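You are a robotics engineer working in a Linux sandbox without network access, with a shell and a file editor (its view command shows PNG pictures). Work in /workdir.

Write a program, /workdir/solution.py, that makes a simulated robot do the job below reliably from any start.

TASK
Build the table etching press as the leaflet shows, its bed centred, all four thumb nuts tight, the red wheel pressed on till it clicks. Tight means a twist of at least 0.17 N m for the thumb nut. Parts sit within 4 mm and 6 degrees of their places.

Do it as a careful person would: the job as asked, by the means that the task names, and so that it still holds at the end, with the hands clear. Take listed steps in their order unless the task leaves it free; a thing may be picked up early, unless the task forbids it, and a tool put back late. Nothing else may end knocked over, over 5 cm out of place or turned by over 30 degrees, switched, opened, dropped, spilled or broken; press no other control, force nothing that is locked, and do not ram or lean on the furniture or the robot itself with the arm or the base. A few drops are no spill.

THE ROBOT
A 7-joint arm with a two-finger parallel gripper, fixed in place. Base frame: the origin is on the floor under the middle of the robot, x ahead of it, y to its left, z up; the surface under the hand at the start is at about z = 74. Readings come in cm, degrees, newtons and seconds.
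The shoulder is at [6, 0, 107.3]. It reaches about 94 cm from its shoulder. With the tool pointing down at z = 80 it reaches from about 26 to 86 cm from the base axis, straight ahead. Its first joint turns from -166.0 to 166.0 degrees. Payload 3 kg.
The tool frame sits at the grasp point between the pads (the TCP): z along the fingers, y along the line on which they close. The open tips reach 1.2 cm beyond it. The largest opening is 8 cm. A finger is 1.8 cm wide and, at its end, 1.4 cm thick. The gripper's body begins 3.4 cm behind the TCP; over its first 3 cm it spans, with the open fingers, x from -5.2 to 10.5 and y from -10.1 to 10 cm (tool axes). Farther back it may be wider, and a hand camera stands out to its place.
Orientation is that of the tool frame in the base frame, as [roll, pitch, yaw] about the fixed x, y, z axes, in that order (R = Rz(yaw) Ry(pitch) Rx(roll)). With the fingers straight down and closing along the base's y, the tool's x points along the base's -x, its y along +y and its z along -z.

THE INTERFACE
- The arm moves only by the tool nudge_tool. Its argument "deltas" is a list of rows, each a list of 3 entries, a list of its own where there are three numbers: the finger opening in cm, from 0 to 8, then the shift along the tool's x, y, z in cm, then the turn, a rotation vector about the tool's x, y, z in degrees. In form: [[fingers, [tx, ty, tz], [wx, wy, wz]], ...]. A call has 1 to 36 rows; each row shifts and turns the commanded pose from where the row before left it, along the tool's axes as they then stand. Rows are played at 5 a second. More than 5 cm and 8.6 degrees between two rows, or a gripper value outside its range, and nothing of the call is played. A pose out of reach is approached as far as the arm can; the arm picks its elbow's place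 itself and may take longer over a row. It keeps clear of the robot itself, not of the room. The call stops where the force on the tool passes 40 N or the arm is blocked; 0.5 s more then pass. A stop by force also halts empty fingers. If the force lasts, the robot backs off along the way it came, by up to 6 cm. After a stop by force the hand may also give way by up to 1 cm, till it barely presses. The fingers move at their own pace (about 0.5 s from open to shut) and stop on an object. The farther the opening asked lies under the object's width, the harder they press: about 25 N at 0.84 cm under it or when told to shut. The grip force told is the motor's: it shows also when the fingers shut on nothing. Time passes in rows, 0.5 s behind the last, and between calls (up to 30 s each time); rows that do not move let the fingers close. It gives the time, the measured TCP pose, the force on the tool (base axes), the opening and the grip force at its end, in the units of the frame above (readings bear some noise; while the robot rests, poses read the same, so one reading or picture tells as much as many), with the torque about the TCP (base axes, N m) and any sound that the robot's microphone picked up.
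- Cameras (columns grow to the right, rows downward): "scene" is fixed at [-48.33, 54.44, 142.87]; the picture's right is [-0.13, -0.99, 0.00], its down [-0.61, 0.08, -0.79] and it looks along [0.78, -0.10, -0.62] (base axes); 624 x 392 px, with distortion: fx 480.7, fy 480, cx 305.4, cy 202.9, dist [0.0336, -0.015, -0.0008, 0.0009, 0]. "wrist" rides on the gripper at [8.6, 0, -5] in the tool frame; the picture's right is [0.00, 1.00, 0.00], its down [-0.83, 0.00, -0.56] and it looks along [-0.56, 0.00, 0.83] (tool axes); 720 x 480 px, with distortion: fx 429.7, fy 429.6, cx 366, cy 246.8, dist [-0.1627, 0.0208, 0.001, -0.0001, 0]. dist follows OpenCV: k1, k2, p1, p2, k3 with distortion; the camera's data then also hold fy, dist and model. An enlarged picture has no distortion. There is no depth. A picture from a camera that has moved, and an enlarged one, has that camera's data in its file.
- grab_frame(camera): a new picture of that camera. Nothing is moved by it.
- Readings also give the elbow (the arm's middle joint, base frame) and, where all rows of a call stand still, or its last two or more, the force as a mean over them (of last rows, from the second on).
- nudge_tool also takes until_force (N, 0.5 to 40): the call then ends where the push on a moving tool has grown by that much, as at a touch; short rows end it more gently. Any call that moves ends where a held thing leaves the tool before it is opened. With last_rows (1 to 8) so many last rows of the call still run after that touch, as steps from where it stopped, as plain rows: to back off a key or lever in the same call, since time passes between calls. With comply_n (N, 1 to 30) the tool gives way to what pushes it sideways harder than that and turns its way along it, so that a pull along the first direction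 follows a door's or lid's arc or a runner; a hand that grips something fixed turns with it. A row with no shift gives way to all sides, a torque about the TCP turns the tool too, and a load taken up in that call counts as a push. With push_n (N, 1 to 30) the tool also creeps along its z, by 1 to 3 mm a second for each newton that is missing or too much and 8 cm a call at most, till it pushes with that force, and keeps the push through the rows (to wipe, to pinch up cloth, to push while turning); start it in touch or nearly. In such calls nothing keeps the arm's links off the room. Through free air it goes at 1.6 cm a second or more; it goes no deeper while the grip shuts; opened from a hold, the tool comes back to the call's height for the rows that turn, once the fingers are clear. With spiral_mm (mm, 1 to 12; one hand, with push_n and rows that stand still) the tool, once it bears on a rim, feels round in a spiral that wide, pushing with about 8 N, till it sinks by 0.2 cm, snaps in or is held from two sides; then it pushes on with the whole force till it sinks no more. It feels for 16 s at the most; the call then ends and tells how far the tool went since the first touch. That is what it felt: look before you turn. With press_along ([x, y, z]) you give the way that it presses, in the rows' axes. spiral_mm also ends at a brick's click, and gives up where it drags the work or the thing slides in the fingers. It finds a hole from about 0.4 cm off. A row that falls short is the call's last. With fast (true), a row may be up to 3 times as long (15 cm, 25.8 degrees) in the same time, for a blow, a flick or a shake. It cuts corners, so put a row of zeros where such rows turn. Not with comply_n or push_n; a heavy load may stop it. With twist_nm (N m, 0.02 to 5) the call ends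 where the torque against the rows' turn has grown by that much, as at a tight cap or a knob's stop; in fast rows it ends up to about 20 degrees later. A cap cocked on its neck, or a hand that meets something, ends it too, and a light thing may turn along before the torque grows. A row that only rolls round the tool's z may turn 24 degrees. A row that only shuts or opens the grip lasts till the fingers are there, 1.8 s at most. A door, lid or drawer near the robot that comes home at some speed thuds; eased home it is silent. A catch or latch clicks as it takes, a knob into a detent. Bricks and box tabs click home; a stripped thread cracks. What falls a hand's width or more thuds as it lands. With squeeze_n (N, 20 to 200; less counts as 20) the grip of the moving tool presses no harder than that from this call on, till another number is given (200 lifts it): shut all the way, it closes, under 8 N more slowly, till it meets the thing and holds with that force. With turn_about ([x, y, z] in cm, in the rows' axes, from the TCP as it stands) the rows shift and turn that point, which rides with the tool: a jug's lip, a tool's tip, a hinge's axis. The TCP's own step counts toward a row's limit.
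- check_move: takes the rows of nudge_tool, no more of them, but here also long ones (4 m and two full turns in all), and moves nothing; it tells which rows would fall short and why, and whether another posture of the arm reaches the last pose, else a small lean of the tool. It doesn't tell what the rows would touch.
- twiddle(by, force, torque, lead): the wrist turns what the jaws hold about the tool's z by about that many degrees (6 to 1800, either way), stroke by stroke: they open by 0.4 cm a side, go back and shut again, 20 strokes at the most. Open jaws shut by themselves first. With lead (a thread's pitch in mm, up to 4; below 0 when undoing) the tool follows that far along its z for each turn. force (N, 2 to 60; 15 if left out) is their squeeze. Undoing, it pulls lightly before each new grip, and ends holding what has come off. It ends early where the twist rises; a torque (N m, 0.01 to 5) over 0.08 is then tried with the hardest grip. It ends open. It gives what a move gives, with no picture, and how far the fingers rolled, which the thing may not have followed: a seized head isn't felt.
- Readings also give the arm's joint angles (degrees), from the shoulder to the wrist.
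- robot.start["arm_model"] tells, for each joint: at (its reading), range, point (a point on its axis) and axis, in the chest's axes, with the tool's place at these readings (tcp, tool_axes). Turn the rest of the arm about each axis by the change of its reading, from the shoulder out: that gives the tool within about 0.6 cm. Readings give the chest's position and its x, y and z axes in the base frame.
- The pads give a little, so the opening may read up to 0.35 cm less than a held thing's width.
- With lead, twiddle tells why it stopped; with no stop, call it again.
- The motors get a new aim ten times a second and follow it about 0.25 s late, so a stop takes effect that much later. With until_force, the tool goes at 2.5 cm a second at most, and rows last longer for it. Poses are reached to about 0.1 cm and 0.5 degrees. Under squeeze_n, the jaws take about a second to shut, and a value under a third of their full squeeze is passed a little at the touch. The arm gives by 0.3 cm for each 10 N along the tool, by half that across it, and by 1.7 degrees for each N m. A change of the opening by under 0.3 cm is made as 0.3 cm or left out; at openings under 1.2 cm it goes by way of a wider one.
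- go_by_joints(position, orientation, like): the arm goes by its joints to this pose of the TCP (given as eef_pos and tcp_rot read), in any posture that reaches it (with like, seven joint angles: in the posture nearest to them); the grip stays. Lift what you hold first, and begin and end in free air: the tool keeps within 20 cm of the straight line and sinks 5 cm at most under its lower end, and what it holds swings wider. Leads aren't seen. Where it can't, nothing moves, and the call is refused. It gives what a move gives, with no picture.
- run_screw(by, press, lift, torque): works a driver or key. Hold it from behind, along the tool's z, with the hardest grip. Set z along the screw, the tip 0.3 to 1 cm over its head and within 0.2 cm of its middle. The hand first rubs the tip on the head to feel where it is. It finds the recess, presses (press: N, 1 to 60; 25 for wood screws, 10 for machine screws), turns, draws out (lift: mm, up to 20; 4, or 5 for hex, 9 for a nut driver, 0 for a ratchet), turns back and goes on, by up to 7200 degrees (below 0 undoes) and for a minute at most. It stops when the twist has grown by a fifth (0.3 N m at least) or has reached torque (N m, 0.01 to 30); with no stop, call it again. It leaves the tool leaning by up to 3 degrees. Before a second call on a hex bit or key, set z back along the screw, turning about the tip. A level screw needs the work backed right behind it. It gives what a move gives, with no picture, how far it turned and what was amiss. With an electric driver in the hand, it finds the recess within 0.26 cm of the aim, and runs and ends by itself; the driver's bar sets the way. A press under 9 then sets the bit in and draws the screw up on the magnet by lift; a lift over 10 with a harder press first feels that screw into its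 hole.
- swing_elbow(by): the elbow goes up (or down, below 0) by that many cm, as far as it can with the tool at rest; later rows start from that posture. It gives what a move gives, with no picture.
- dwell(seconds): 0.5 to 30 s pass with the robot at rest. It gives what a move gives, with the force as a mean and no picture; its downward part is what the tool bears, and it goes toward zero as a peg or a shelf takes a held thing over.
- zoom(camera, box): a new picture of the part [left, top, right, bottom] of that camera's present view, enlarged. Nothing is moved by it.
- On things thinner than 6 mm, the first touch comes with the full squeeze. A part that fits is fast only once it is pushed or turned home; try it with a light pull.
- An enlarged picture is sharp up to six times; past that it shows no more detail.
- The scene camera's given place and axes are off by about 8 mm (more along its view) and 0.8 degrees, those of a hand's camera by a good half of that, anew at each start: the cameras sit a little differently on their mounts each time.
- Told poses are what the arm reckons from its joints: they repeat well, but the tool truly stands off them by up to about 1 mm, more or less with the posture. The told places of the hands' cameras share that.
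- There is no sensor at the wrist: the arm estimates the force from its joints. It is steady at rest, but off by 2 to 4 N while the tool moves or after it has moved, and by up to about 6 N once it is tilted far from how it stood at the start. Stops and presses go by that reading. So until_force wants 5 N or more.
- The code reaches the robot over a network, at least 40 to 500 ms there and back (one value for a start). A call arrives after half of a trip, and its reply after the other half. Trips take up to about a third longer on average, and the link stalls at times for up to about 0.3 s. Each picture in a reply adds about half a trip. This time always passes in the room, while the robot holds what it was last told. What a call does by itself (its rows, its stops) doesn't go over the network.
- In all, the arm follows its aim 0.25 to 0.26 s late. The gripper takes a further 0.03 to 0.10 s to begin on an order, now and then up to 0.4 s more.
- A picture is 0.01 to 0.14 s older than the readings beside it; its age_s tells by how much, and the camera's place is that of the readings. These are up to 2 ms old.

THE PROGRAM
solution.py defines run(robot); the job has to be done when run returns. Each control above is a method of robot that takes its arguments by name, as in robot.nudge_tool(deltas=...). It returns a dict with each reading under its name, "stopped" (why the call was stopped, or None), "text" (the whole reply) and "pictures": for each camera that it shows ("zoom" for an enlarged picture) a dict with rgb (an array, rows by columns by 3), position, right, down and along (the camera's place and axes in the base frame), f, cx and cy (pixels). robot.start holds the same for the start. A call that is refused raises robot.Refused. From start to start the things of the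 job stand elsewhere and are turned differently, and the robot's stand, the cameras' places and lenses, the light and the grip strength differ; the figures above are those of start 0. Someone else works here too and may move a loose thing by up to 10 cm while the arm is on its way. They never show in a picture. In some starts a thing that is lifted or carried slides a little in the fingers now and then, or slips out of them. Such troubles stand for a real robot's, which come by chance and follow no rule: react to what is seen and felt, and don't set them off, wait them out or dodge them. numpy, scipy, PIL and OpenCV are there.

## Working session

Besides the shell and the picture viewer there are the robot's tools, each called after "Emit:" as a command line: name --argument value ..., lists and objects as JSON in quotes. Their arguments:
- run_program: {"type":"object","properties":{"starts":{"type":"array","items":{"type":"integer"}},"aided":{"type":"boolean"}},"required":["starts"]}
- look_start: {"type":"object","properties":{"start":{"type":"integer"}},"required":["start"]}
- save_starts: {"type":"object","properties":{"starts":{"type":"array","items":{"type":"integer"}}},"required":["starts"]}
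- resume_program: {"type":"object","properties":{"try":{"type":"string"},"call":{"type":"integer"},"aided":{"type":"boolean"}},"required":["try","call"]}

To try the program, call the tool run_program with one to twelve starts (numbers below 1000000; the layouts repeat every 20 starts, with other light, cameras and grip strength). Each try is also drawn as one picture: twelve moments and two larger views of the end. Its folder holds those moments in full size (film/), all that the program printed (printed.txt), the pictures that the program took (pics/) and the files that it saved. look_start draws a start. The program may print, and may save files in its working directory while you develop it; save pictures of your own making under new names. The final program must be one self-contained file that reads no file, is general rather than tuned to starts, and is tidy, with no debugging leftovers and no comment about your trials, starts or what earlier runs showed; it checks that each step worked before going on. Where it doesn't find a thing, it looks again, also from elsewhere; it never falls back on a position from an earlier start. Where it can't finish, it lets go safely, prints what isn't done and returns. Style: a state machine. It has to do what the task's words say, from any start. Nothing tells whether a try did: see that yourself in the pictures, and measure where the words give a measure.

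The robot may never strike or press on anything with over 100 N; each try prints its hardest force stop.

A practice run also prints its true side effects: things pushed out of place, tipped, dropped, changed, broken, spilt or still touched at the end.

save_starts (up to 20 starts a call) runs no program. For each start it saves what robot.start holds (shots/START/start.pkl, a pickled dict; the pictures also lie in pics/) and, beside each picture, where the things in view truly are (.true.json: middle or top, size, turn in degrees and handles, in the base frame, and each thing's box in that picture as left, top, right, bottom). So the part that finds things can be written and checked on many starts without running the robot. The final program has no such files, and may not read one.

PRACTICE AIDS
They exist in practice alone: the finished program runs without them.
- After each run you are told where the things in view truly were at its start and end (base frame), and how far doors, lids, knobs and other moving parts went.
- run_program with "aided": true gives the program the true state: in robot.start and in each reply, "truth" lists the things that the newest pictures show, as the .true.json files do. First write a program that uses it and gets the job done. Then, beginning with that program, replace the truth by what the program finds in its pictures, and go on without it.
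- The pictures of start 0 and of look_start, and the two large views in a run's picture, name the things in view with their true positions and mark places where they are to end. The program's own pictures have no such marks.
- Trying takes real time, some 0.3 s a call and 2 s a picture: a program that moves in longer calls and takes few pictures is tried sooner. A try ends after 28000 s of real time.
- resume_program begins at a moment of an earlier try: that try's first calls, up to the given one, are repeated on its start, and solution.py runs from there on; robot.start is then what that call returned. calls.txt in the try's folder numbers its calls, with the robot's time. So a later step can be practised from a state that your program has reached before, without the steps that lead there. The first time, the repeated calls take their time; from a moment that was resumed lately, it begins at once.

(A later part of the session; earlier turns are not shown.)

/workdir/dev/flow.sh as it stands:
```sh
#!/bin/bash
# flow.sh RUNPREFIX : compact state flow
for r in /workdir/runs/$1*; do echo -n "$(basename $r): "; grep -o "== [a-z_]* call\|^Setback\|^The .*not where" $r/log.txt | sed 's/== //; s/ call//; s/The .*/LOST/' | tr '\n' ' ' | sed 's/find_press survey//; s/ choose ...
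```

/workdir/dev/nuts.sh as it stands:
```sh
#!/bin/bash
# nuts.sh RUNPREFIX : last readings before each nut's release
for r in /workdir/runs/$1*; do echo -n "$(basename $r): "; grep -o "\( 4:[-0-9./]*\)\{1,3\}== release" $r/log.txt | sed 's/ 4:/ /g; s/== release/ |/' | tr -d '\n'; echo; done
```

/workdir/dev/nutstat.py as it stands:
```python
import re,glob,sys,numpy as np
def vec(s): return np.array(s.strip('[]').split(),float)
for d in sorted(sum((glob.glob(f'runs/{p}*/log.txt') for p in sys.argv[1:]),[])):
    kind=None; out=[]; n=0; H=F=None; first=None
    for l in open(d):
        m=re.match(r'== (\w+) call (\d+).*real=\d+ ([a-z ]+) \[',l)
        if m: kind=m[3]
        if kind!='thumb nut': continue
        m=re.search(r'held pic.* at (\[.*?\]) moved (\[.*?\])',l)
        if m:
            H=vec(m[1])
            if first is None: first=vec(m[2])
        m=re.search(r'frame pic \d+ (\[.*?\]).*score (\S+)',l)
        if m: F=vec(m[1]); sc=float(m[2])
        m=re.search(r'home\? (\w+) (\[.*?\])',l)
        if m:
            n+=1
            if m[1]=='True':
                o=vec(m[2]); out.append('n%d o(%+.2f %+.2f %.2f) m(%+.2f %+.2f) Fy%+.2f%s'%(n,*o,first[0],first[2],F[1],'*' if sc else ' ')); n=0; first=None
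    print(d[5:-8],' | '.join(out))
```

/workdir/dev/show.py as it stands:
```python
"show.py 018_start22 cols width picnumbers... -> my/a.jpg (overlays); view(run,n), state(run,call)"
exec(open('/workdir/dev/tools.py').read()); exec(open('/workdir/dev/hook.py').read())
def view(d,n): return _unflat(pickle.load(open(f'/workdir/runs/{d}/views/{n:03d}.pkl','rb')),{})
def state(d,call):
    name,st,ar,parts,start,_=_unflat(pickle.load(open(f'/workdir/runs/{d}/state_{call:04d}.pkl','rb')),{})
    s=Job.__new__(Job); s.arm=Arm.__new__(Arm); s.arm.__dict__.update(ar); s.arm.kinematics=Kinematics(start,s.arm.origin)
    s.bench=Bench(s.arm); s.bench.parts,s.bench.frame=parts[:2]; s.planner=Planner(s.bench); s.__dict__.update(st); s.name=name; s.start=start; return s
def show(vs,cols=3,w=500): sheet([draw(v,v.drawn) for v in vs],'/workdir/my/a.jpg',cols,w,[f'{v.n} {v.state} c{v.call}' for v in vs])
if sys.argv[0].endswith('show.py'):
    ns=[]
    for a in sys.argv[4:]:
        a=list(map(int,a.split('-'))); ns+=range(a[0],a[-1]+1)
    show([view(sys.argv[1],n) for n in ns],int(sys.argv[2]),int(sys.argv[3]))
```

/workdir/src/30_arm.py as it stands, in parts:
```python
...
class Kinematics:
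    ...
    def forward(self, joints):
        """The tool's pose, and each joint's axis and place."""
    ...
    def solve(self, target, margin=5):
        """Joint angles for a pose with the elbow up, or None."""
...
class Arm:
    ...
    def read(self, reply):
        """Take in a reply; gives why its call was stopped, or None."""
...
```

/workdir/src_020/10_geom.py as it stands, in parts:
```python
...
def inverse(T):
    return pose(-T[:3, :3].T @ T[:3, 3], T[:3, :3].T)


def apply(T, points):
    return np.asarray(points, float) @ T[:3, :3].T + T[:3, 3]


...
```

Emit:
run_program --starts '[60,61,62,63,64,65,66,67,68,69]'

```text
start 60: the program ran to its end; ended at 1111 s after 582 calls; force stops 0; side effects: none; picture: runs/021_start60/film.png
truly, at the start (base frame, cm): bronze lower bearing middle [2.6, 72.4, 75.0], turned 75.0 degrees; nylon upper bearing middle [0.3, 63.3, 75.2], turned 177.0 degrees; black yoke middle [13.4, 69.3, 76.2], turned 45.0 degrees; bronze lower bearing middle [13.0, 78.5, 75.5], turned 26.0 degrees; nylon upper bearing middle [28.3, 79.4, 75.8], turned 178.0 degrees; black yoke middle [20.5, 62.2, 76.2], turned 45.0 degrees; dark drive roller middle [26.9, 74.2, 76.5], turned -135.0 degrees; bright top roller middle [21.6, 70.4, 76.5], turned -134.0 degrees; press bed middle [59.6, 38.7, 76.7], turned 134.0 degrees; thumb nut middle [54.3, 15.7, 74.7], turned -43.0 degrees; thumb nut middle [58.4, 25.2, 74.7], turned 150.0 degrees; thumb nut middle [52.0, 21.6, 74.7], turned -8.0 degrees; thumb nut middle [40.4, 25.5, 74.7], turned -16.0 degrees; red hand wheel middle [34.8, 37.4, 77.5], turned 45.0 degrees; table press frame middle [35.7, 54.1, 80.4], turned -45.0 degrees; table press board middle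 [34.3, 52.7, 75.0], turned -45.0 degrees
truly, at the end (base frame, cm): bronze lower bearing middle [31.1, 58.9, 77.7], turned -45.0 degrees; nylon upper bearing middle [31.1, 58.9, 82.5], turned 135.0 degrees; black yoke middle [40.5, 49.6, 84.3], turned -45.0 degrees; bronze lower bearing middle [40.5, 49.5, 77.7], turned 135.0 degrees; nylon upper bearing middle [40.4, 49.6, 82.5], turned -45.0 degrees; black yoke middle [31.1, 58.9, 84.3], turned 135.0 degrees; dark drive roller middle [36.4, 53.6, 78.2], turned -135.0 degrees; bright top roller middle [35.8, 54.2, 82.0], turned -135.0 degrees; press bed middle [35.8, 54.1, 81.0], turned -45.0 degrees; thumb nut middle [42.3, 51.3, 85.4], turned -13.0 degrees; thumb nut middle [33.0, 60.7, 85.4], turned 175.0 degrees; thumb nut middle [29.3, 57.0, 85.4], turned 79.0 degrees; thumb nut middle [38.6, 47.7, 85.4], turned -15.0 degrees; red hand wheel middle [42.7, 47.3, 78.2], turned 45.0 degrees; table press frame middle [35.8, 54.2, 80.4], turned -45.0 degrees; table press board middle [34.4, 52.7, 75.0], turned -45.0 degrees
The press is built.
END calls 582 pics 135 t 1110.5 real 2193 cpu 133 MB 192

start 61: the program ran to its end; ended at 997 s after 554 calls; force stops 0; side effects: none; picture: runs/021_start61/film.png
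truly, at the start (base frame, cm): bronze lower bearing middle [14.5, 52.0, 75.9], turned -45.0 degrees; nylon upper bearing middle [18.9, 40.9, 75.8], turned -78.0 degrees; black yoke middle [20.5, 55.2, 76.2], turned 45.0 degrees; bronze lower bearing middle [18.4, 48.1, 75.9], turned -45.0 degrees; nylon upper bearing middle [26.3, 32.3, 75.8], turned -19.0 degrees; black yoke middle [27.6, 48.1, 76.2], turned 45.0 degrees; dark drive roller middle [34.0, 60.0, 76.5], turned -135.0 degrees; bright top roller middle [28.6, 56.2, 76.5], turned -134.0 degrees; press bed middle [60.2, 31.1, 77.0], turned -32.0 degrees; thumb nut middle [59.6, 1.9, 74.7], turned 24.0 degrees; thumb nut middle [62.2, 8.9, 74.7], turned -32.0 degrees; thumb nut middle [60.1, 16.4, 75.6], turned 108.0 degrees; thumb nut middle [68.1, 24.0, 75.6], turned -45.0 degrees; red hand wheel middle [41.9, 23.3, 77.5], turned 45.0 degrees
truly, at the end (base frame, cm): bronze lower bearing middle [47.5, 35.4, 77.7], turned -45.0 degrees; nylon upper bearing middle [38.2, 44.6, 82.5], turned -45.0 degrees; black yoke middle [38.2, 44.7, 84.3], turned -45.0 degrees; bronze lower bearing middle [38.1, 44.7, 77.7], turned -45.0 degrees; nylon upper bearing middle [47.5, 35.3, 82.5], turned -45.0 degrees; black yoke middle [47.5, 35.4, 84.3], turned 135.0 degrees; dark drive roller middle [43.5, 39.4, 78.2], turned -135.0 degrees; bright top roller middle [42.8, 39.9, 82.0], turned 45.0 degrees; press bed middle [42.8, 40.0, 81.0], turned 135.0 degrees; thumb nut middle [40.0, 46.5, 85.4], turned 35.0 degrees; thumb nut middle [36.3, 42.8, 85.4], turned -31.0 degrees; thumb nut middle [49.3, 37.2, 85.4], turned 95.0 degrees; thumb nut middle [45.6, 33.5, 85.4], turned -43.0 degrees; red hand wheel middle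 [49.8, 33.1, 78.2], turned 45.0 degrees; table press frame middle [42.8, 40.0, 80.4], turned -45.0 degrees; table press board middle [41.4, 38.6, 75.0], turned -45.0 degrees
Setback: the bright roller did not go in
Setback: the bright roller did not go in
Setback: the bright roller did not go in
The press is built.
END calls 554 pics 126 t 996.5 real 2055 cpu 113 MB 199

start 62: the program ran to its end; ended at 1375 s after 664 calls; force stops 0; side effects: none; picture: runs/021_start62/film.png
truly, at the start (base frame, cm): bronze lower bearing middle [14.6, 61.1, 75.0], turned -127.0 degrees; nylon upper bearing middle [16.8, 47.5, 75.2], turned 65.0 degrees; black yoke middle [24.0, 58.7, 76.2], turned 45.0 degrees; bronze lower bearing middle [17.1, 65.7, 75.0], turned -54.0 degrees; nylon upper bearing middle [48.5, 58.4, 75.8], turned 134.0 degrees; black yoke middle [31.1, 51.6, 76.2], turned 45.0 degrees; dark drive roller middle [37.5, 63.6, 76.5], turned -135.0 degrees; bright top roller middle [32.2, 59.8, 76.5], turned -134.0 degrees; press bed middle [59.4, 27.6, 77.1], turned -45.0 degrees; thumb nut middle [57.1, 7.7, 74.7], turned -100.0 degrees; thumb nut middle [68.1, 22.4, 75.6], turned 101.0 degrees; thumb nut middle [63.5, 13.2, 74.7], turned -91.0 degrees; thumb nut middle [75.8, 26.1, 74.9], turned -129.0 degrees; red hand wheel middle [45.5, 26.8, 77.5], turned 45.0 degrees; table press frame middle [46.3, 43.5, 80.4], turned -45.0 degrees; table press board middle [44.9, 42.1, 75.0], turned -45.0 degrees
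truly, at the end (base frame, cm): bronze lower bearing middle [51.1, 38.9, 77.7], turned 135.0 degrees; nylon upper bearing middle [51.0, 38.9, 82.5], turned -45.0 degrees; black yoke middle [41.7, 48.2, 84.3], turned -45.0 degrees; bronze lower bearing middle [41.7, 48.3, 77.7], turned -45.0 degrees; nylon upper bearing middle [41.6, 48.2, 82.5], turned -45.0 degrees; black yoke middle [51.0, 38.9, 84.3], turned 135.0 degrees; dark drive roller middle [47.0, 43.0, 78.2], turned -135.0 degrees; bright top roller middle [46.4, 43.6, 82.0], turned -135.0 degrees; press bed middle [46.3, 43.6, 81.0], turned 135.0 degrees; thumb nut middle [39.8, 46.4, 85.4], turned -136.0 degrees; thumb nut middle [43.5, 50.0, 85.4], turned 119.0 degrees; thumb nut middle [52.8, 40.7, 85.4], turned -49.0 degrees; thumb nut middle [49.2, 37.0, 85.4], turned -163.0 degrees; red hand wheel middle [53.3, 36.7, 78.2], turned 45.0 degrees; table press frame middle [46.3, 43.5, 80.4], turned -45.0 degrees; table press board middle [44.9, 42.1, 75.0], turned -45.0 degrees
Setback: a move was stopped: stopped in row 3: the held thing left the tool; the commanded pose is now the measured one
The bronze bearing is not where it was; looking for it.
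Setback: a move was stopped: stopped in row 4: the held thing left the tool; the commanded pose is now the measured one
The thumb nut is not where it was; looking for it.
Setback: the fingers met something
Setback: the fingers met something
Setback: the fingers met something
Setback: the fingers met something
Setback: the fingers met something
The press is built.
END calls 664 pics 143 t 1374.9 real 2589 cpu 174 MB 201

start 63: the program ran to its end; ended at 1268 s after 582 calls; force stops 0; side effects: none; picture: runs/021_start63/film.png
truly, at the start (base frame, cm): bronze lower bearing middle [65.0, 49.2, 75.0], turned 44.0 degrees; nylon upper bearing middle [59.8, 29.9, 76.1], turned -34.0 degrees; black yoke middle [68.5, 39.5, 76.2], turned 0.0 degrees; bronze lower bearing middle [73.5, 46.7, 75.4], turned -116.0 degrees; nylon upper bearing middle [56.5, 11.9, 75.8], turned -66.0 degrees; black yoke middle [68.5, 29.5, 76.2], turned 0.0 degrees; dark drive roller middle [81.5, 33.4, 76.5], turned 180.0 degrees; bright top roller middle [75.0, 34.5, 76.5], turned -179.0 degrees; press bed middle [71.5, -7.5, 77.1], turned -90.0 degrees; thumb nut middle [58.2, -7.7, 75.6], turned -30.0 degrees; thumb nut middle [62.1, -16.5, 75.6], turned -132.0 degrees; thumb nut middle [73.0, -17.7, 75.6], turned -164.0 degrees; thumb nut middle [80.1, -16.2, 75.6], turned -90.0 degrees; red hand wheel middle [61.1, 1.8, 77.5], turned 0.0 degrees
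truly, at the end (base frame, cm): bronze lower bearing middle [73.6, 19.7, 77.7], turned 90.0 degrees; nylon upper bearing middle [73.6, 19.6, 82.5], turned 90.0 degrees; black yoke middle [73.6, 6.4, 84.3], turned -90.0 degrees; bronze lower bearing middle [73.6, 6.5, 77.7], turned 90.0 degrees; nylon upper bearing middle [73.6, 6.3, 82.5], turned -90.0 degrees; black yoke middle [73.6, 19.6, 84.3], turned 90.0 degrees; dark drive roller middle [73.6, 12.1, 78.2], turned 180.0 degrees; bright top roller middle [73.6, 13.0, 82.0], turned 180.0 degrees; press bed middle [73.5, 13.0, 81.0], turned 90.0 degrees; thumb nut middle [70.9, 6.4, 85.4], turned -57.0 degrees; thumb nut middle [76.1, 6.4, 85.4], turned -133.0 degrees; thumb nut middle [71.0, 19.6, 85.4], turned -158.0 degrees; thumb nut middle [76.2, 19.6, 85.4], turned -81.0 degrees; red hand wheel middle [73.5, 3.2, 78.2], turned 0.0 degrees; table press frame middle [73.6, 13.0, 80.4], turned -90.0 degrees; table press board middle [71.5, 13.0, 75.0], turned -90.0 degrees
Setback: the bronze bearing did not go in
The press is built.
END calls 582 pics 131 t 1267.7 real 2489 cpu 144 MB 200

start 64: the program ran to its end; ended at 1226 s after 578 calls; force stops 0; side effects: none; picture: runs/021_start64/film.png
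truly, at the start (base frame, cm): bronze lower bearing middle [18.0, 62.6, 75.9], turned -45.0 degrees; nylon upper bearing middle [12.8, 60.6, 75.8], turned -180.0 degrees; black yoke middle [24.0, 65.8, 76.2], turned 45.0 degrees; bronze lower bearing middle [15.2, 70.7, 75.0], turned -73.0 degrees; nylon upper bearing middle [23.2, 45.0, 75.2], turned -151.0 degrees; black yoke middle [31.1, 58.7, 76.2], turned 45.0 degrees; dark drive roller middle [37.5, 70.6, 76.5], turned -135.0 degrees; bright top roller middle [32.2, 66.8, 76.5], turned -134.0 degrees; press bed middle [59.4, 34.6, 77.1], turned -45.0 degrees; thumb nut middle [46.9, 24.3, 74.7], turned 40.0 degrees; thumb nut middle [63.5, 23.1, 75.6], turned 51.0 degrees; thumb nut middle [65.6, 27.4, 75.6], turned -125.0 degrees; thumb nut middle [51.3, 19.6, 74.7], turned 40.0 degrees; red hand wheel middle [45.5, 33.9, 77.5], turned 45.0 degrees; table press frame middle [46.3, 50.6, 80.4], turned -45.0 degrees; table press board middle [44.9, 49.1, 75.0], turned -45.0 degrees
truly, at the end (base frame, cm): bronze lower bearing middle [41.7, 55.3, 77.7], turned -45.0 degrees; nylon upper bearing middle [41.7, 55.3, 82.5], turned 135.0 degrees; black yoke middle [41.7, 55.3, 84.3], turned -45.0 degrees; bronze lower bearing middle [51.1, 45.9, 77.7], turned -45.0 degrees; nylon upper bearing middle [51.0, 45.9, 82.5], turned 135.0 degrees; black yoke middle [51.0, 45.9, 84.3], turned 135.0 degrees; dark drive roller middle [47.0, 49.9, 78.2], turned -135.0 degrees; bright top roller middle [46.4, 50.7, 82.0], turned -135.0 degrees; press bed middle [46.3, 50.5, 81.0], turned 135.0 degrees; thumb nut middle [39.9, 53.4, 85.4], turned 21.0 degrees; thumb nut middle [52.9, 47.7, 85.4], turned 51.0 degrees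; thumb nut middle [43.6, 57.1, 85.4], turned -112.0 degrees; thumb nut middle [49.2, 44.1, 85.4], turned 37.0 degrees; red hand wheel middle [53.3, 43.6, 78.2], turned 45.0 degrees; table press frame middle [46.4, 50.6, 80.4], turned -45.0 degrees; table press board middle [45.0, 49.1, 75.0], turned -45.0 degrees
The press is built.
END calls 578 pics 127 t 1225.7 real 2395 cpu 130 MB 205

start 65: the program ran to its end; ended at 1147 s after 601 calls; force stops 1, the hardest at 40 N; side effects: none; picture: runs/021_start65/film.png
truly, at the start (base frame, cm): bronze lower bearing middle [19.0, 74.5, 75.0], turned -42.0 degrees; nylon upper bearing middle [19.9, 50.7, 75.2], turned -100.0 degrees; black yoke middle [24.0, 65.8, 76.2], turned 45.0 degrees; bronze lower bearing middle [19.8, 64.2, 75.9], turned -62.0 degrees; nylon upper bearing middle [50.4, 62.0, 76.1], turned -12.0 degrees; black yoke middle [31.1, 58.7, 76.2], turned 45.0 degrees; dark drive roller middle [37.5, 70.6, 76.5], turned -135.0 degrees; bright top roller middle [32.2, 66.8, 76.5], turned -134.0 degrees; press bed middle [59.4, 34.6, 77.1], turned -45.0 degrees; thumb nut middle [46.8, 25.2, 74.7], turned -109.0 degrees; thumb nut middle [70.8, 23.8, 74.7], turned 45.0 degrees; thumb nut middle [61.9, 25.0, 75.6], turned 161.0 degrees; thumb nut middle [59.5, 11.9, 74.7], turned -145.0 degrees; red hand wheel middle [45.5, 33.9, 77.5], turned 45.0 degrees; table press frame middle [46.3, 50.6, 80.4], turned -45.0 degrees; table press board middle [44.9, 49.1, 75.0], turned -45.0 degrees
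truly, at the end (base frame, cm): bronze lower bearing middle [41.7, 55.4, 77.7], turned -45.0 degrees; nylon upper bearing middle [51.0, 46.0, 82.5], turned -45.0 degrees; black yoke middle [51.1, 46.0, 84.3], turned -46.0 degrees; bronze lower bearing middle [51.1, 46.0, 77.7], turned -45.0 degrees; nylon upper bearing middle [41.7, 55.4, 82.5], turned -45.0 degrees; black yoke middle [41.8, 55.4, 84.3], turned 135.0 degrees; dark drive roller middle [47.0, 50.0, 78.2], turned -135.0 degrees; bright top roller middle [46.4, 50.7, 82.0], turned -135.0 degrees; press bed middle [46.4, 50.6, 81.0], turned 135.0 degrees; thumb nut middle [49.2, 44.1, 85.4], turned -10.0 degrees; thumb nut middle [52.9, 47.8, 85.4], turned 40.0 degrees; thumb nut middle [43.6, 57.2, 85.4], turned -179.0 degrees; thumb nut middle [39.9, 53.5, 85.4], turned -127.0 degrees; red hand wheel middle [53.3, 43.8, 78.2], turned 45.0 degrees; table press frame middle [46.4, 50.7, 80.4], turned -45.0 degrees; table press board middle [45.0, 49.2, 75.0], turned -45.0 degrees
Setback: the thumb nut did not go in
Setback: a move was stopped: stopped in row 1: the held thing left the tool; the commanded pose is now the measured one
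The thumb nut is not where it was; looking for it.
The press is built.
END calls 601 pics 128 t 1147.0 real 2319 cpu 122 MB 201

start 66: the program ran to its end; ended at 1192 s after 614 calls; force stops 0; side effects: none; picture: runs/021_start66/film.png
truly, at the start (base frame, cm): bronze lower bearing middle [0.4, 62.6, 75.0], turned -10.0 degrees; nylon upper bearing middle [-0.5, 50.4, 75.0], turned 157.0 degrees; black yoke middle [9.9, 58.7, 76.2], turned 45.0 degrees; bronze lower bearing middle [7.8, 51.6, 75.9], turned -45.0 degrees; nylon upper bearing middle [39.8, 56.7, 75.2], turned -77.0 degrees; black yoke middle [17.0, 51.6, 76.2], turned 45.0 degrees; dark drive roller middle [23.4, 63.6, 76.5], turned -135.0 degrees; bright top roller middle [18.0, 59.8, 76.5], turned -134.0 degrees; press bed middle [45.3, 27.6, 77.1], turned -45.0 degrees; thumb nut middle [33.5, 16.5, 74.7], turned 73.0 degrees; thumb nut middle [50.7, 12.5, 74.7], turned -51.0 degrees; thumb nut middle [53.9, 20.4, 75.6], turned -131.0 degrees; thumb nut middle [40.3, 12.2, 74.9], turned -154.0 degrees; red hand wheel middle [31.3, 26.8, 77.5], turned 45.0 degrees
truly, at the end (base frame, cm): bronze lower bearing middle [36.9, 38.9, 77.7], turned -45.0 degrees; nylon upper bearing middle [36.8, 38.9, 82.5], turned 135.0 degrees; black yoke middle [36.9, 38.8, 84.3], turned -45.0 degrees; bronze lower bearing middle [27.6, 48.3, 77.7], turned -45.0 degrees; nylon upper bearing middle [27.6, 48.2, 82.5], turned 135.0 degrees; black yoke middle [27.6, 48.3, 84.3], turned 135.0 degrees; dark drive roller middle [32.9, 43.0, 78.2], turned -135.0 degrees; bright top roller middle [32.2, 43.4, 82.0], turned 45.0 degrees; press bed middle [32.3, 43.5, 81.0], turned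 135.0 degrees; thumb nut middle [38.7, 40.7, 85.4], turned 46.0 degrees; thumb nut middle [25.7, 46.4, 85.4], turned 3.0 degrees; thumb nut middle [29.4, 50.0, 85.4], turned -142.0 degrees; thumb nut middle [35.0, 37.0, 85.4], turned 179.0 degrees; red hand wheel middle [39.2, 36.6, 78.2], turned 45.0 degrees; table press frame middle [32.2, 43.5, 80.4], turned -45.0 degrees; table press board middle [30.8, 42.1, 75.0], turned -45.0 degrees
Setback: the bright roller did not go in
Setback: the bright roller did not go in
The nylon bearing is not where it was; looking for it.
The press is built.
END calls 614 pics 138 t 1192.2 real 2355 cpu 145 MB 204

start 67: the program ran to its end; ended at 1067 s after 588 calls; force stops 0; side effects: none; picture: runs/021_start67/film.png
truly, at the start (base frame, cm): bronze lower bearing middle [18.1, 59.6, 75.0], turned -127.0 degrees; nylon upper bearing middle [7.8, 49.1, 75.2], turned -30.0 degrees; black yoke middle [20.5, 48.1, 76.2], turned 45.0 degrees; bronze lower bearing middle [12.5, 53.1, 75.0], turned 66.0 degrees; nylon upper bearing middle [33.8, 18.2, 75.8], turned 126.0 degrees; black yoke middle [27.6, 41.0, 76.2], turned 45.0 degrees; dark drive roller middle [34.0, 53.0, 76.5], turned -135.0 degrees; bright top roller middle [28.6, 49.1, 76.5], turned -134.0 degrees; press bed middle [55.9, 17.0, 77.1], turned -45.0 degrees; thumb nut middle [41.8, 8.7, 74.7], turned -45.0 degrees; thumb nut middle [62.8, 6.4, 74.9], turned 134.0 degrees; thumb nut middle [59.2, 2.2, 75.2], turned -136.0 degrees; thumb nut middle [70.0, 13.4, 75.0], turned -73.0 degrees; red hand wheel middle [41.9, 16.2, 77.5], turned 45.0 degrees; table press frame middle [42.8, 32.9, 80.4], turned -45.0 degrees; table press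 board middle [41.4, 31.5, 75.0], turned -45.0 degrees
truly, at the end (base frame, cm): bronze lower bearing middle [47.6, 28.3, 77.7], turned -45.0 degrees; nylon upper bearing middle [38.2, 37.6, 82.5], turned -45.0 degrees; black yoke middle [47.6, 28.3, 84.3], turned -45.0 degrees; bronze lower bearing middle [38.2, 37.7, 77.7], turned -45.0 degrees; nylon upper bearing middle [47.5, 28.2, 82.5], turned 135.0 degrees; black yoke middle [38.2, 37.6, 84.3], turned 135.0 degrees; dark drive roller middle [43.5, 32.4, 78.2], turned -135.0 degrees; bright top roller middle [42.8, 32.9, 82.0], turned 45.0 degrees; press bed middle [42.9, 33.0, 81.0], turned -45.0 degrees; thumb nut middle [40.0, 39.4, 85.4], turned -73.0 degrees; thumb nut middle [49.4, 30.1, 85.4], turned 165.0 degrees; thumb nut middle [45.7, 26.4, 85.4], turned -120.0 degrees; thumb nut middle [36.4, 35.8, 85.4], turned -40.0 degrees; red hand wheel middle [49.8, 26.1, 78.2], turned 45.0 degrees; table press frame middle [42.9, 32.9, 80.4], turned -45.0 degrees; table press board middle [41.4, 31.5, 75.0], turned -45.0 degrees
The press is built.
END calls 588 pics 132 t 1066.7 real 2133 cpu 140 MB 201

start 68: the program ran to its end; ended at 1007 s after 561 calls; force stops 0; side effects: none; picture: runs/021_start68/film.png
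truly, at the start (base frame, cm): bronze lower bearing middle [62.3, 38.6, 75.0], turned 122.0 degrees; nylon upper bearing middle [50.1, 23.2, 76.1], turned 31.0 degrees; black yoke middle [58.5, 29.5, 76.2], turned 0.0 degrees; bronze lower bearing middle [52.1, 37.0, 75.0], turned -119.0 degrees; nylon upper bearing middle [63.5, -9.1, 76.1], turned -139.0 degrees; black yoke middle [58.5, 19.5, 76.2], turned 0.0 degrees; dark drive roller middle [71.5, 23.4, 76.5], turned 180.0 degrees; bright top roller middle [65.0, 24.5, 76.5], turned -179.0 degrees; press bed middle [61.5, -17.5, 77.1], turned -90.0 degrees; thumb nut middle [48.6, -18.6, 75.6], turned 75.0 degrees; thumb nut middle [54.7, -30.1, 74.9], turned 139.0 degrees; thumb nut middle [59.9, -33.3, 74.7], turned -83.0 degrees; thumb nut middle [71.1, -30.6, 74.7], turned 176.0 degrees; red hand wheel middle [51.1, -8.2, 77.5], turned 0.0 degrees; table press frame middle [63.5, 3.0, 80.4], turned -90.0 degrees; table press board middle [61.5, 3.0, 75.0], turned -90.0 degrees
truly, at the end (base frame, cm): bronze lower bearing middle [63.6, 9.6, 77.7], turned 90.0 degrees; nylon upper bearing middle [63.6, -3.6, 82.5], turned 90.0 degrees; black yoke middle [63.7, -3.7, 84.3], turned -90.0 degrees; bronze lower bearing middle [63.6, -3.6, 77.7], turned 90.0 degrees; nylon upper bearing middle [63.6, 9.6, 82.5], turned 90.0 degrees; black yoke middle [63.7, 9.6, 84.3], turned 90.0 degrees; dark drive roller middle [63.6, 2.1, 78.2], turned -180.0 degrees; bright top roller middle [63.7, 3.0, 82.0], turned 180.0 degrees; press bed middle [63.6, 3.0, 81.0], turned 90.0 degrees; thumb nut middle [66.2, 9.6, 85.4], turned 92.0 degrees; thumb nut middle [61.0, -3.6, 85.4], turned 173.0 degrees; thumb nut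 middle [61.0, 9.6, 85.4], turned -54.0 degrees; thumb nut middle [66.2, -3.6, 85.4], turned -99.0 degrees; red hand wheel middle [63.6, -6.8, 78.2], turned 0.0 degrees; table press frame middle [63.6, 3.0, 80.4], turned -90.0 degrees; table press board middle [61.6, 3.0, 75.0], turned -90.0 degrees
The press is built.
END calls 561 pics 117 t 1007.2 real 2142 cpu 109 MB 201

start 69: the program ran to its end; ended at 1035 s after 581 calls; force stops 0; side effects: none; picture: runs/021_start69/film.png
truly, at the start (base frame, cm): bronze lower bearing middle [18.0, 55.5, 75.9], turned -45.0 degrees; nylon upper bearing middle [13.5, 67.5, 75.2], turned -172.0 degrees; black yoke middle [24.0, 58.7, 76.2], turned 45.0 degrees; bronze lower bearing middle [23.5, 53.9, 75.9], turned 27.0 degrees; nylon upper bearing middle [26.6, 40.3, 75.8], turned -105.0 degrees; black yoke middle [31.1, 51.6, 76.2], turned 45.0 degrees; dark drive roller middle [37.5, 63.6, 76.5], turned -135.0 degrees; bright top roller middle [32.2, 59.8, 76.5], turned -134.0 degrees; press bed middle [59.4, 27.6, 77.1], turned -45.0 degrees; thumb nut middle [46.7, 19.2, 75.2], turned 127.0 degrees; thumb nut middle [62.7, 12.0, 74.7], turned 20.0 degrees; thumb nut middle [69.2, 15.8, 74.7], turned 175.0 degrees; thumb nut middle [55.9, 12.2, 75.6], turned 73.0 degrees; red hand wheel middle [45.5, 26.8, 77.5], turned 45.0 degrees; table press frame middle [46.3, 43.5, 80.4], turned -45.0 degrees
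truly, at the end (base frame, cm): bronze lower bearing middle [41.7, 48.3, 77.7], turned -45.0 degrees; nylon upper bearing middle [41.7, 48.3, 82.5], turned 135.0 degrees; black yoke middle [51.1, 38.9, 84.3], turned -45.0 degrees; bronze lower bearing middle [51.1, 38.9, 77.7], turned 135.0 degrees; nylon upper bearing middle [51.0, 38.9, 82.5], turned -45.0 degrees; black yoke middle [41.8, 48.3, 84.3], turned 135.0 degrees; dark drive roller middle [47.1, 43.0, 78.2], turned -135.0 degrees; bright top roller middle [46.4, 43.5, 82.0], turned 45.0 degrees; press bed middle [46.4, 43.5, 81.0], turned 135.0 degrees; thumb nut middle [49.2, 37.0, 85.4], turned 63.0 degrees; thumb nut middle [39.9, 46.4, 85.4], turned 74.0 degrees; thumb nut middle [43.6, 50.1, 85.4], turned -179.0 degrees; thumb nut middle [52.9, 40.7, 85.4], turned 91.0 degrees; red hand wheel middle [53.4, 36.7, 78.2], turned 45.0 degrees; table press frame middle [46.4, 43.6, 80.4], turned -45.0 degrees; table press board middle [45.0, 42.1, 75.0], turned -45.0 degrees
Setback: a move was stopped: the held thing left the tool; the commanded pose is now the measured one
The yoke is not where it was; looking for it.
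The thumb nut is not where it was; looking for it.
The press is built.
END calls 581 pics 131 t 1035.2 real 2120 cpu 117 MB 200
```

```bash
cd /workdir; cp -r src src_021; dev/nuts.sh 021; dev/flow.sh 021 | sed 's/| OK/./g'; grep -c "heard: snap" runs/021*/log.txt | tr '\n' ' '; echo; python3 dev/nutstat.py 021 | sed 's/ m([^)]*)//g'; for s in 61 66; do awk '/== carry.*bright roller/{f=1} /== approach.*nylon/{f=0} f' runs/021_start$s/log.txt | grep -v "^==\|Setback" | sed 's/ moved.*//; s/stopped in row//' | tr -s ' ' | cut -c1-70 | tr '\n' ';' | sed 's/short 0.05;/\n/g' | cut -c1-420; echo; done
```

```text
021_start60:  -0.37/2.38 | -0.40/2.24 -0.44/2.24 -0.34/2.28 | -0.27/2.24 -0.49/2.24 -0.37/2.28 | -0.60/2.24 -0.80/2.24 -0.46/2.31 |
021_start61:  -0.26/2.35 -0.19/2.38 -0.31/2.40 | -0.43/2.24 -0.53/2.27 -0.47/2.30 | -0.48/2.24 -0.50/2.27 -0.48/2.30 | -0.39/2.24 -0.46/2.27 -0.36/2.32 |
021_start62:  -0.37/2.27 -0.60/2.28 -0.48/2.32 | -0.61/2.26 -0.46/2.29 -0.42/2.33 | -0.44/2.26 -0.41/2.27 -0.45/2.30 | -0.67/2.26 -0.61/2.28 -0.30/2.33 |
021_start63:  -0.15/2.34 -0.27/2.39 | -0.55/2.26 -0.54/2.29 -0.23/2.34 | -0.33/2.26 -0.48/2.26 -0.38/2.31 | -0.30/2.26 -0.41/2.29 -0.26/2.31 |
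021_start64:  -0.35/2.25 -0.14/2.30 | -0.17/2.25 -0.24/2.27 -0.33/2.31 | -0.42/2.31 -0.38/2.35 | -0.18/2.35 -0.11/2.38 -0.23/2.39 |
021_start65:  -0.43/2.25 -0.28/2.28 -0.23/2.30 | -0.12/2.25 -0.35/2.25 -0.37/2.30 | -0.44/2.35 | -0.28/2.25 -0.44/2.25 -0.27/2.30 |
021_start66:  -0.41/2.26 -0.49/2.29 -0.47/2.33 | -0.46/2.26 -0.39/2.26 -0.38/2.33 | -0.29/2.26 -0.34/2.26 -0.19/2.33 | -0.48/2.26 -0.50/2.29 -0.36/2.36 |
021_start67:  -0.46/2.24 -0.44/2.24 -0.31/2.31 | 0.19/2.28 -0.14/2.24 -0.32/2.28 | -0.36/2.28 -0.33/2.31 -0.13/2.35 | -0.18/2.24 -0.61/2.24 -0.51/2.28 |
021_start68:  0.16/2.26 -0.25/2.26 -0.20/2.30 | -0.12/2.26 -0.28/2.27 -0.26/2.31 | -0.43/2.27 -0.24/2.29 0.07/2.34 | -0.21/2.26 -0.21/2.27 -0.07/2.31 |
021_start69:  -0.40/2.26 -0.27/2.26 -0.47/2.30 | -0.23/2.26 -0.33/2.28 -0.38/2.34 | -0.39/2.26 -0.19/2.26 -0.30/2.30 | -0.45/2.24 -0.52/2.26 -0.31/2.30 |
021_start60: .| survey..| clear_way... ph| ap grip carry set_down locate OK ph..| A T rc| A T rc| A T rc| A T rc| A press_wheel rc| finish 
021_start61: ...| clear_way.| A ! ci ! ci ! ci rc. ph| ap OK..| A T rc| A T rc| A T rc| A T rc| A press_wheel rc| finish 
021_start62: | ap grip carry ! LOST survey...| clear_way ap grip carry set_down locate| clear_way... ph...| A T rc| A T rc| A T rc| ap grip carry ! LOST survey| ap grip ! locate ap grip ! locate ap grip ! locate ap grip ! locate ap grip ! locate ap grip carry set_down locate A T rc| A press_wheel rc| finish 
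021_start63: .| A ! ci rc.| clear_way ap ap grip carry set_down locate| clear_way..| ap locate OK ph. ph..| A T rc| A T rc| A T rc| A T rc| A press_wheel rc| finish 
021_start64: ...| clear_way..| ap OK| ap grip carry set_down locate ap grip carry set_down locate OK ph..| A T rc| A T rc| A T T rc| A T rc| A press_wheel rc| finish 
021_start65: ...| clear_way ap grip carry set_down locate| clear_way... ph. ph..| A ! ci T rc| ap grip carry ! LOST survey| A T rc| A T rc| ap grip carry set_down locate A T rc| A press_wheel rc| finish 
021_start66: ...| clear_way ap grip carry set_down locate| clear_way.| A ! ci ! ci rc| ap grip locate LOST survey.| ap grip carry set_down locate OK..| A T rc| A T rc| A T rc| ap grip locate A T rc| A press_wheel rc| finish 
021_start67: ...| clear_way... ph| ap ap OK ph..| A T rc| A T rc| A T rc| ap grip carry set_down locate A T rc| A press_wheel rc| finish 
021_start68: ...| clear_way.... ph..| A T T rc| A T T rc| A T rc| A T rc| A press_wheel rc| finish 
021_start69: ...| clear_way... ph. ph.| ap grip carry ! LOST survey.| ap grip locate LOST survey| A T rc| A T rc| A T rc| ap grip carry set_down locate A T rc| A press_wheel rc| finish 
runs/021_start60/log.txt:1 runs/021_start61/log.txt:1 runs/021_start62/log.txt:1 runs/021_start63/log.txt:1 runs/021_start64/log.txt:1 runs/021_start65/log.txt:1 runs/021_start66/log.txt:1 runs/021_start67/log.txt:1 runs/021_start68/log.txt:1 runs/021_start69/log.txt:1 
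021_start60 n1 o(-0.00 -0.00 0.65) Fy+0.03* | n1 o(+0.02 -0.03 0.61) Fy+0.05* | n1 o(-0.02 -0.02 0.64) Fy+0.11* | n1 o(-0.00 -0.05 0.62) Fy+0.13*
021_start61 n1 o(+0.04 -0.01 0.60) Fy+0.02  | n1 o(+0.01 +0.04 0.62) Fy+0.02  | n1 o(-0.02 +0.00 0.61) Fy+0.02* | n1 o(-0.01 -0.03 0.60) Fy+0.07*
021_start62 n1 o(+0.03 +0.01 0.61) Fy+0.01  | n1 o(-0.03 -0.00 0.61) Fy+0.03* | n1 o(+0.01 -0.03 0.61) Fy+0.03* | n1 o(-0.05 -0.04 0.62) Fy+0.08*
021_start63 n1 o(-0.02 +0.02 0.61) Fy-0.00  | n1 o(-0.01 +0.03 0.62) Fy-0.00  | n1 o(-0.00 -0.04 0.62) Fy+0.04* | n1 o(+0.03 -0.02 0.63) Fy+0.06*
021_start64 n1 o(-0.09 +0.06 0.65) Fy-0.01  | n1 o(-0.03 -0.01 0.64) Fy-0.01  | n1 o(-0.02 -0.02 0.63) Fy+0.02* | n1 o(+0.03 -0.03 0.63) Fy+0.06*
021_start65 n2 o(-0.02 -0.03 0.62) Fy+0.06* | n1 o(-0.01 +0.00 0.59) Fy-0.00* | n1 o(-0.02 -0.06 0.61) Fy+0.10* | n1 o(+0.04 -0.05 0.61) Fy+0.11*
021_start66 n1 o(+0.02 -0.01 0.63) Fy-0.01  | n1 o(+0.01 +0.03 0.61) Fy-0.01  | n1 o(-0.04 -0.06 0.61) Fy+0.02* | n1 o(-0.02 -0.01 0.59) Fy+0.04*
021_start67 n1 o(-0.06 +0.02 0.61) Fy-0.02  | n1 o(+0.00 +0.01 0.58) Fy-0.02  | n1 o(-0.01 -0.02 0.61) Fy+0.06* | n1 o(+0.01 -0.04 0.60) Fy+0.08*
021_start68 n1 o(-0.01 -0.05 0.63) Fy+0.03  | n1 o(-0.03 -0.01 0.58) Fy+0.04* | n1 o(+0.01 -0.02 0.61) Fy+0.03* | n1 o(-0.00 -0.09 0.62) Fy+0.14*
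021_start69 n1 o(-0.01 -0.02 0.65) Fy+0.01  | n1 o(-0.00 -0.00 0.64) Fy+0.01  | n1 o(-0.02 -0.03 0.64) Fy+0.05* | n1 o(+0.02 -0.09 0.64) Fy+0.12*
 held pic 51 like 0.60 at [ 0.02 -0.02 0.28]; frame pic 52 [-0. -0.01 0. ] 0.01 n 233 score 0.64; move err [0.03 0.01 0.06] F [ 2.2 -0.6 -5.8]; move err [-0.13 0. 0.27] F [ 1.6 -0.6 0.5]; held pic 53 like 0.55 at [ 0.02 -0.01 0.24]; home? False [-0.13 -0.01 -0.04] 0.2 
 move err [-0.03 0.02 -0.08] F [-1.1 0.2 -6.9]; held pic 54 like 0.59 at [ 0.02 -0.02 0.27]; frame pic 55 [-0. 0.04 -0. ] -0.04 n 230 score 0.61; move err [-0.08 0.08 -0.03] F [ 1.8 -0.5 -5.9]; move err [-0.18 0.07 0.3 ] F [ 1.3 -2.8 3.7]; held pic 56 like 0.56 at [ 0.02 -0.01 0.24]; home? False [-0.18 0.06 -0.02] 0.2 
 move err [-0.12 -0.03 -0.04] F [ 0.6 -0.2 -6.7]; frame pic 57 [ 0.01 -0.01 -0. ] 0.19 n 385 score 0.48; held pic 58 like 0.60 at [ 0.02 -0.02 0.27]; frame pic 59 [ 0.01 0.05 -0. ] 0.04 n 231 score 0.62; move err [-0.04 -0.01 0.03] F [ 2. -1.3 -5.4]; move err [0.04 0.04 0.28] F [-0. -1.1 1.5]; held pic 60 like 0.55 at [ 0.01 -0.01 0.24]; home? False [ 0.14 0.04 -0.04] 0.2 
 move err [ 0.12 -0.02 -0.01] F [ 2.9 -1.2 -5.9]; held pic 61 like 0.59 at [ 0.02 -0.02 0.27]; frame pic 62 [-0.01 0.02 0. ] 0.01 n 264 score 0.55; move err [ 0.19 -0.02 -0.01] F [ 2. -2.1 -5.6]; move err [0.2 0.08 0.29] F [ 0.9 -1.6 3.1]; held pic 63 like 0.56 at [ 0.01 -0.01 0.24]; home? True [ 0.1 0.07 -0.03] 0.0 
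 check True [ 0.1 0.21 -0.04] 0.2 like 0.67;

 held pic 56 like 0.57 at [ 0.04 -0.02 0.31]; frame pic 57 [-0.03 0. -0.01] -0.04 n 244 score 0.66; move err [-0.07 0.04 0.01] F [ 0.2 1.2 -3.9]; move err [-0.17 0.1 0.33] F [ 0.8 -0.9 5.3]; held pic 58 like 0.55 at [ 0.04 -0.02 0.28]; home? False [-0.17 0.1 -0. ] 0.2 
 move err [-0.2 0.05 -0.02] F [ 0.8 0.3 -6.6]; held pic 59 like 0.58 at [ 0.04 -0.02 0.3 ]; frame pic 60 [-0.03 -0.02 -0. ] -0.01 n 247 score 0.67; move err [-0.11 0.05 -0.06] F [ 1. 0.3 -4.4]; move err [-0.2 0.09 0.32] F [ 1.6 -2.8 5.3]; held pic 61 like 0.57 at [ 0.04 -0.02 0.28]; home? False [-0.2 0.09 -0.01] 0.2 
 move err [-0.16 -0.04 -0.12] F [-0.6 -1.1 -6.1]; frame pic 62 [ 0.03 -0.03 -0. ] 0.08 n 379 score 0.52; held pic 63 like 0.57 at [ 0.04 -0.02 0.3 ]; frame pic 64 [-0.02 0.02 -0. ] -0.05 n 289 score 0.64; move err [-0. -0.04 -0.01] F [-0.4 -1. -3.4]; move err [-0.07 0.07 0.33] F [-0.5 -2.2 5.1]; held pic 65 like 0.53 at [ 0.04 -0.02 0.28]; home? True [ 0.03 0.07 -0. ] 0.1 
 check True [ 0.06 -0.14 -0.01] 0.1 like 0.66;
```

```bash
cd /workdir; grep -B9 -m1 "fingers met" runs/021_start62/log.txt | cut -c1-150; grep -B6 "fingers met" runs/021_start62/log.txt | grep "pick cost\|stop:\|== grip" | cut -c1-120; grep -A14 "fingers met" runs/021_start62/log.txt | tail -12 | cut -c1-150; echo; grep -B7 -A5 "passed its limit" runs/021_start65/log.txt | cut -c1-170; echo; grep -B9 "did not go in" runs/021_start63/log.txt | cut -c1-150
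```

```text
== survey call 498 pic 115 t=1024 real=1996 
   identify pic 117 thumb nut [35.79  8.73  0.28] tilt 159 [0.76]
== choose call 505 pic 117 t=1032 real=2004 
== approach call 505 pic 117 t=1032 real=2004 thumb nut [35.79  8.73  0.28] tilt 159
   pick cost 21.2 lean 32 tresp 0.0 margin 0.13 width 2.4 cpu 4.9
   identify pic 118 thumb nut [35.81  8.76  0.19] tilt 158 [0.75 0.73]
   follow pic 118 True like 0.73 [ 0.02  0.02 -0.09] [ 0.1 -0.8 -1.7]
== grip call 509 pic 118 t=1045 real=2019 thumb nut [35.81  8.76  0.19] tilt 158
   [call 510 nudge_tool] stop: stopped in row 5: the force on the tool changed by as much as was asked; the commanded pos 
Setback: the fingers met something
   pick cost 21.2 lean 32 tresp 0.0 margin 0.13 width 2.4 cpu 4.9
== grip call 509 pic 118 t=1045 real=2019 thumb nut [35.81  8.76  0.19] tilt 158
   [call 510 nudge_tool] stop: stopped in row 5: the force on the tool changed by as much as was asked; the commanded po
   pick cost 22.2 lean 32 tresp 0.0 margin 0.13 width 2.4 cpu 5.3
== grip call 520 pic 120 t=1072 real=2045 thumb nut [35.81  8.74  0.21] tilt 159
   [call 521 nudge_tool] stop: stopped in row 5: the force on the tool changed by as much as was asked; the commanded po
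   pick cost 22.3 lean 33 tresp 0.0 margin 0.13 width 2.4 cpu 5.0
== grip call 532 pic 122 t=1098 real=2073 thumb nut [35.81  8.76  0.21] tilt 159
   [call 533 nudge_tool] stop: stopped in row 8: the force on the tool changed by as much as was asked; the commanded po
   pick cost 23.2 lean 32 tresp 0.0 margin 0.13 width 2.4 cpu 4.8
== grip call 544 pic 124 t=1125 real=2099 thumb nut [35.78  8.78  0.19] tilt 159
   [call 545 nudge_tool] stop: stopped in row 8: the force on the tool changed by as much as was asked; the commanded po
   pick cost 23.3 lean 32 tresp 0.0 margin 0.13 width 2.4 cpu 4.5
== grip call 556 pic 126 t=1151 real=2126 thumb nut [35.78  8.83  0.15] tilt 160
   [call 557 nudge_tool] stop: stopped in row 8: the force on the tool changed by as much as was asked; the commanded po
   identify pic 127 thumb nut [35.77  8.8   0.25] tilt 161 [0.73]
== approach call 563 pic 127 t=1165 real=2138 thumb nut [35.77  8.8   0.25] tilt 161
   pick cost 23.9 lean 14 tresp 0.0 margin 0.13 width 2.4 cpu 4.9
   identify pic 128 thumb nut [35.78  8.82  0.22] tilt 161 [0.7 0.8]
   follow pic 128 True like 0.80 [ 0.01  0.02 -0.02] [-1.8 -0.2  3.5]
== grip call 568 pic 128 t=1178 real=2153 thumb nut [35.78  8.82  0.22] tilt 161
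   follow pic 129 True like 0.81 [-0.    0.01 -0.02] [ 0.1 -0.3 -1.7]
== carry call 572 pic 129 t=1187 real=2161 thumb nut [35.78  8.83  0.2 ] tilt 160
== set_down call 572 pic 129 t=1187 real=2161 thumb nut [35.78  8.83  0.2 ] tilt 160
   held pic 130 like 0.84 at [-0.03  0.01  1.09] moved [-0.03  0.01  0.16] [ 3.2  4.4 -2.7] open 2.23 grip 44.1
   [call 578 nudge_tool] stop: stopped in row 6: the arm was blocked (forearm on something outside); the commanded pose i 
== locate call 580 pic 130 t=1200 real=2188 thumb nut [28.28  3.27  2.53] tilt 96

== grip call 69 pic 25 t=124 real=215 bronze bearing [-36.21  -2.41   0.28] tilt 0
   follow pic 26 True like 0.77 [ 0.    0.03 -0.15] [-0.2  0.3  0.2]
== carry call 74 pic 26 t=136 real=227 bronze bearing [-36.21  -2.38   0.13] tilt 1
   held pic 27 like 0.86 at [ 1.16 -0.02  1.02] moved [-0.11 -0.02  0.1 ] [ 1.2 -0.6 -0.8] open 2.02 grip 32.8
   frame pic 28 [ 0.05  0.04 -0.01] -0.08 n 467 score 0.69
== insert call 80 pic 28 t=141 real=238 bronze bearing [-6.59  0.11 12.41] tilt 1
   move err [-0.01 -0.05  0.02] F [ 1.8 -0.7 -1.8]
   [call 82 nudge_tool] stop: stopped in row 20: the force on the tool passed its limit at 40 N (the readings are from a 
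   move err [-0.    0.    0.17] F [ 1.4 -0.3 -1.6]
   held pic 29 like 0.83 at [ 1.18 -0.04  1.  ] moved [ 0.01 -0.01 -0.02] [0.2 1.4 0.6] open 2.02 grip 32.8
   home? True [ 0.01 -0.01  3.79] 1.5 short 3.65
== release call 83 pic 29 t=148 real=252 bronze bearing [-6.54  0.03  6.58] tilt 1
== check call 85 pic 29 t=152 real=256 bronze bearing [-6.54  0.05  6.58] tilt 1

   held pic 34 like 0.55 at [ 1.38 -0.03  1.26] moved [ 0.43 -0.03 -0.35] [ 0.4 -3.9 -0.5] open 1.98 grip 32.1
   frame pic 35 [-0.    0.01  0.01] -0.00 n 333 score 0.66
== insert call 107 pic 35 t=223 real=338 bronze bearing [ 6.65 -0.28 12.96] tilt 4
   move err [-0.02  0.03  0.05] F [-0.1 -0.5 -0.3]
   [call 109 nudge_tool] stop: stopped in row 16: the force on the tool changed by as much as was asked; the commanded po 
   move err [0.02 0.08 1.57] F [0.6 2.2 2.2]
   held pic 36 like 0.84 at [ 1.68 -0.    1.18] moved [ 0.3   0.03 -0.08] [-0.  47.6 -0.2] open 1.98 grip 32.0
   home? False [-0.   -0.15  6.26] 47.4 short 4.55
   move err [ 0.01 -0.03 -0.01] F [-1.2  0.  -1.5]
Setback: the bronze bearing did not go in
```

```bash
cd /workdir; grep -h "arm was blocked" runs/0{18,19,20,21}*/log.txt | cut -c1-140; grep -c "fingers met" runs/0{19,20,21}*/log.txt | grep -v ":0"; sed -n '577,580p' runs/021_start62/calls.txt | cut -c1-250; cat > /tmp/t.py <<'E'
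exec(open('/workdir/dev/show.py').read())
s=state('021_start62',580); K=s.arm.kinematics
tool,axes,pts=K.forward(s.arm.joints); print(s.arm.joints); print(s.arm.pose); print(pts); print(apply(inverse(tool),pts))
for n in (118,120,122,124,126,128):
    v=view('021_start62',n); j=K.solve(v.tool); print(n,v.tool[:3,3],'x',v.tool[:3,0],'z',v.tool[:3,2],K.forward(j)[2][[3,5,6]].ravel())
E
python3 /tmp/t.py; ls runs/021_start62/film; python3 dev/show.py 021_start62 3 420 116-118 
```

```text
   [call 578 nudge_tool] stop: stopped in row 6: the arm was blocked (forearm on something outside); the commanded pose i 
runs/021_start62/log.txt:5
577 1194.3 s nudge_tool
578 1196.1 s nudge_tool
579 1197.9 s nudge_tool
580 1200.1 s nudge_tool
[ 39.6  54.1   0.7  78.3 -52.6  77.7 -45.2]
[[ 0.54 -0.39  0.75 22.22]
 [-0.24 -0.92 -0.31  5.78]
 [ 0.81 -0.01 -0.59  7.27]
 [ 0.    0.    0.    1.  ]]
[[  2.27 -59.22  32.35]
 [  2.27 -59.22  32.35]
 [  4.66 -33.73  50.89]
 [  5.01 -28.91  44.2 ]
 [  7.74   4.9   24.4 ]
 [  7.74   4.9   24.4 ]
 [ 14.81   8.83  13.15]]
[[ 24.88  67.36  -9.69]
 [ 24.88  67.36  -9.69]
 [ 35.09  42.75 -26.69]
 [ 28.74  38.24 -23.98]
 [  6.2    6.24 -20.7 ]
 [  6.2    6.24 -20.7 ]
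 [  0.    -0.   -10.  ]]
118 [37.97  5.04  7.25] x [ 0.65 -0.56 -0.51] z [-0.28  0.45 -0.85] [ 17.93 -34.96  47.62  35.62  -7.56  25.74  40.76   0.53  15.73]
120 [38.05  4.99  7.17] x [ 0.65 -0.56 -0.51] z [-0.28  0.45 -0.85] [ 17.98 -34.97  47.58  35.7   -7.61  25.66  40.84   0.46  15.64]
122 [35.51  4.4   7.09] x [ 0.28 -0.81 -0.51] z [ 0.03  0.54 -0.84] [ 13.81 -34.12  49.78  26.12  -7.32  23.84  35.21  -1.01  15.5 ]
124 [38.09  5.05  7.09] x [ 0.65 -0.56 -0.52] z [-0.29  0.45 -0.85] [ 18.07 -34.92  47.41  35.87  -7.55  25.6   40.94   0.54  15.55]
126 [35.56  4.44  7.22] x [ 0.3  -0.81 -0.51] z [ 0.01  0.53 -0.85] [ 13.98 -34.26  49.87  26.56  -7.48  24.04  35.43  -0.9   15.68]
128 [36.15  6.83  7.92] x [ 0.7  -0.68 -0.21] z [-0.06  0.24 -0.97] [ 15.88 -33.86  47.8   31.55  -4.68  26.7   36.72   4.42  17.61]
00_0s.png
01_39s.png
02_78s.png
03_138s.png
04_220s.png
05_314s.png
06_487s.png
07_642s.png
08_794s.png
09_981s.png
10_1156s.png
11_1375s.png
```

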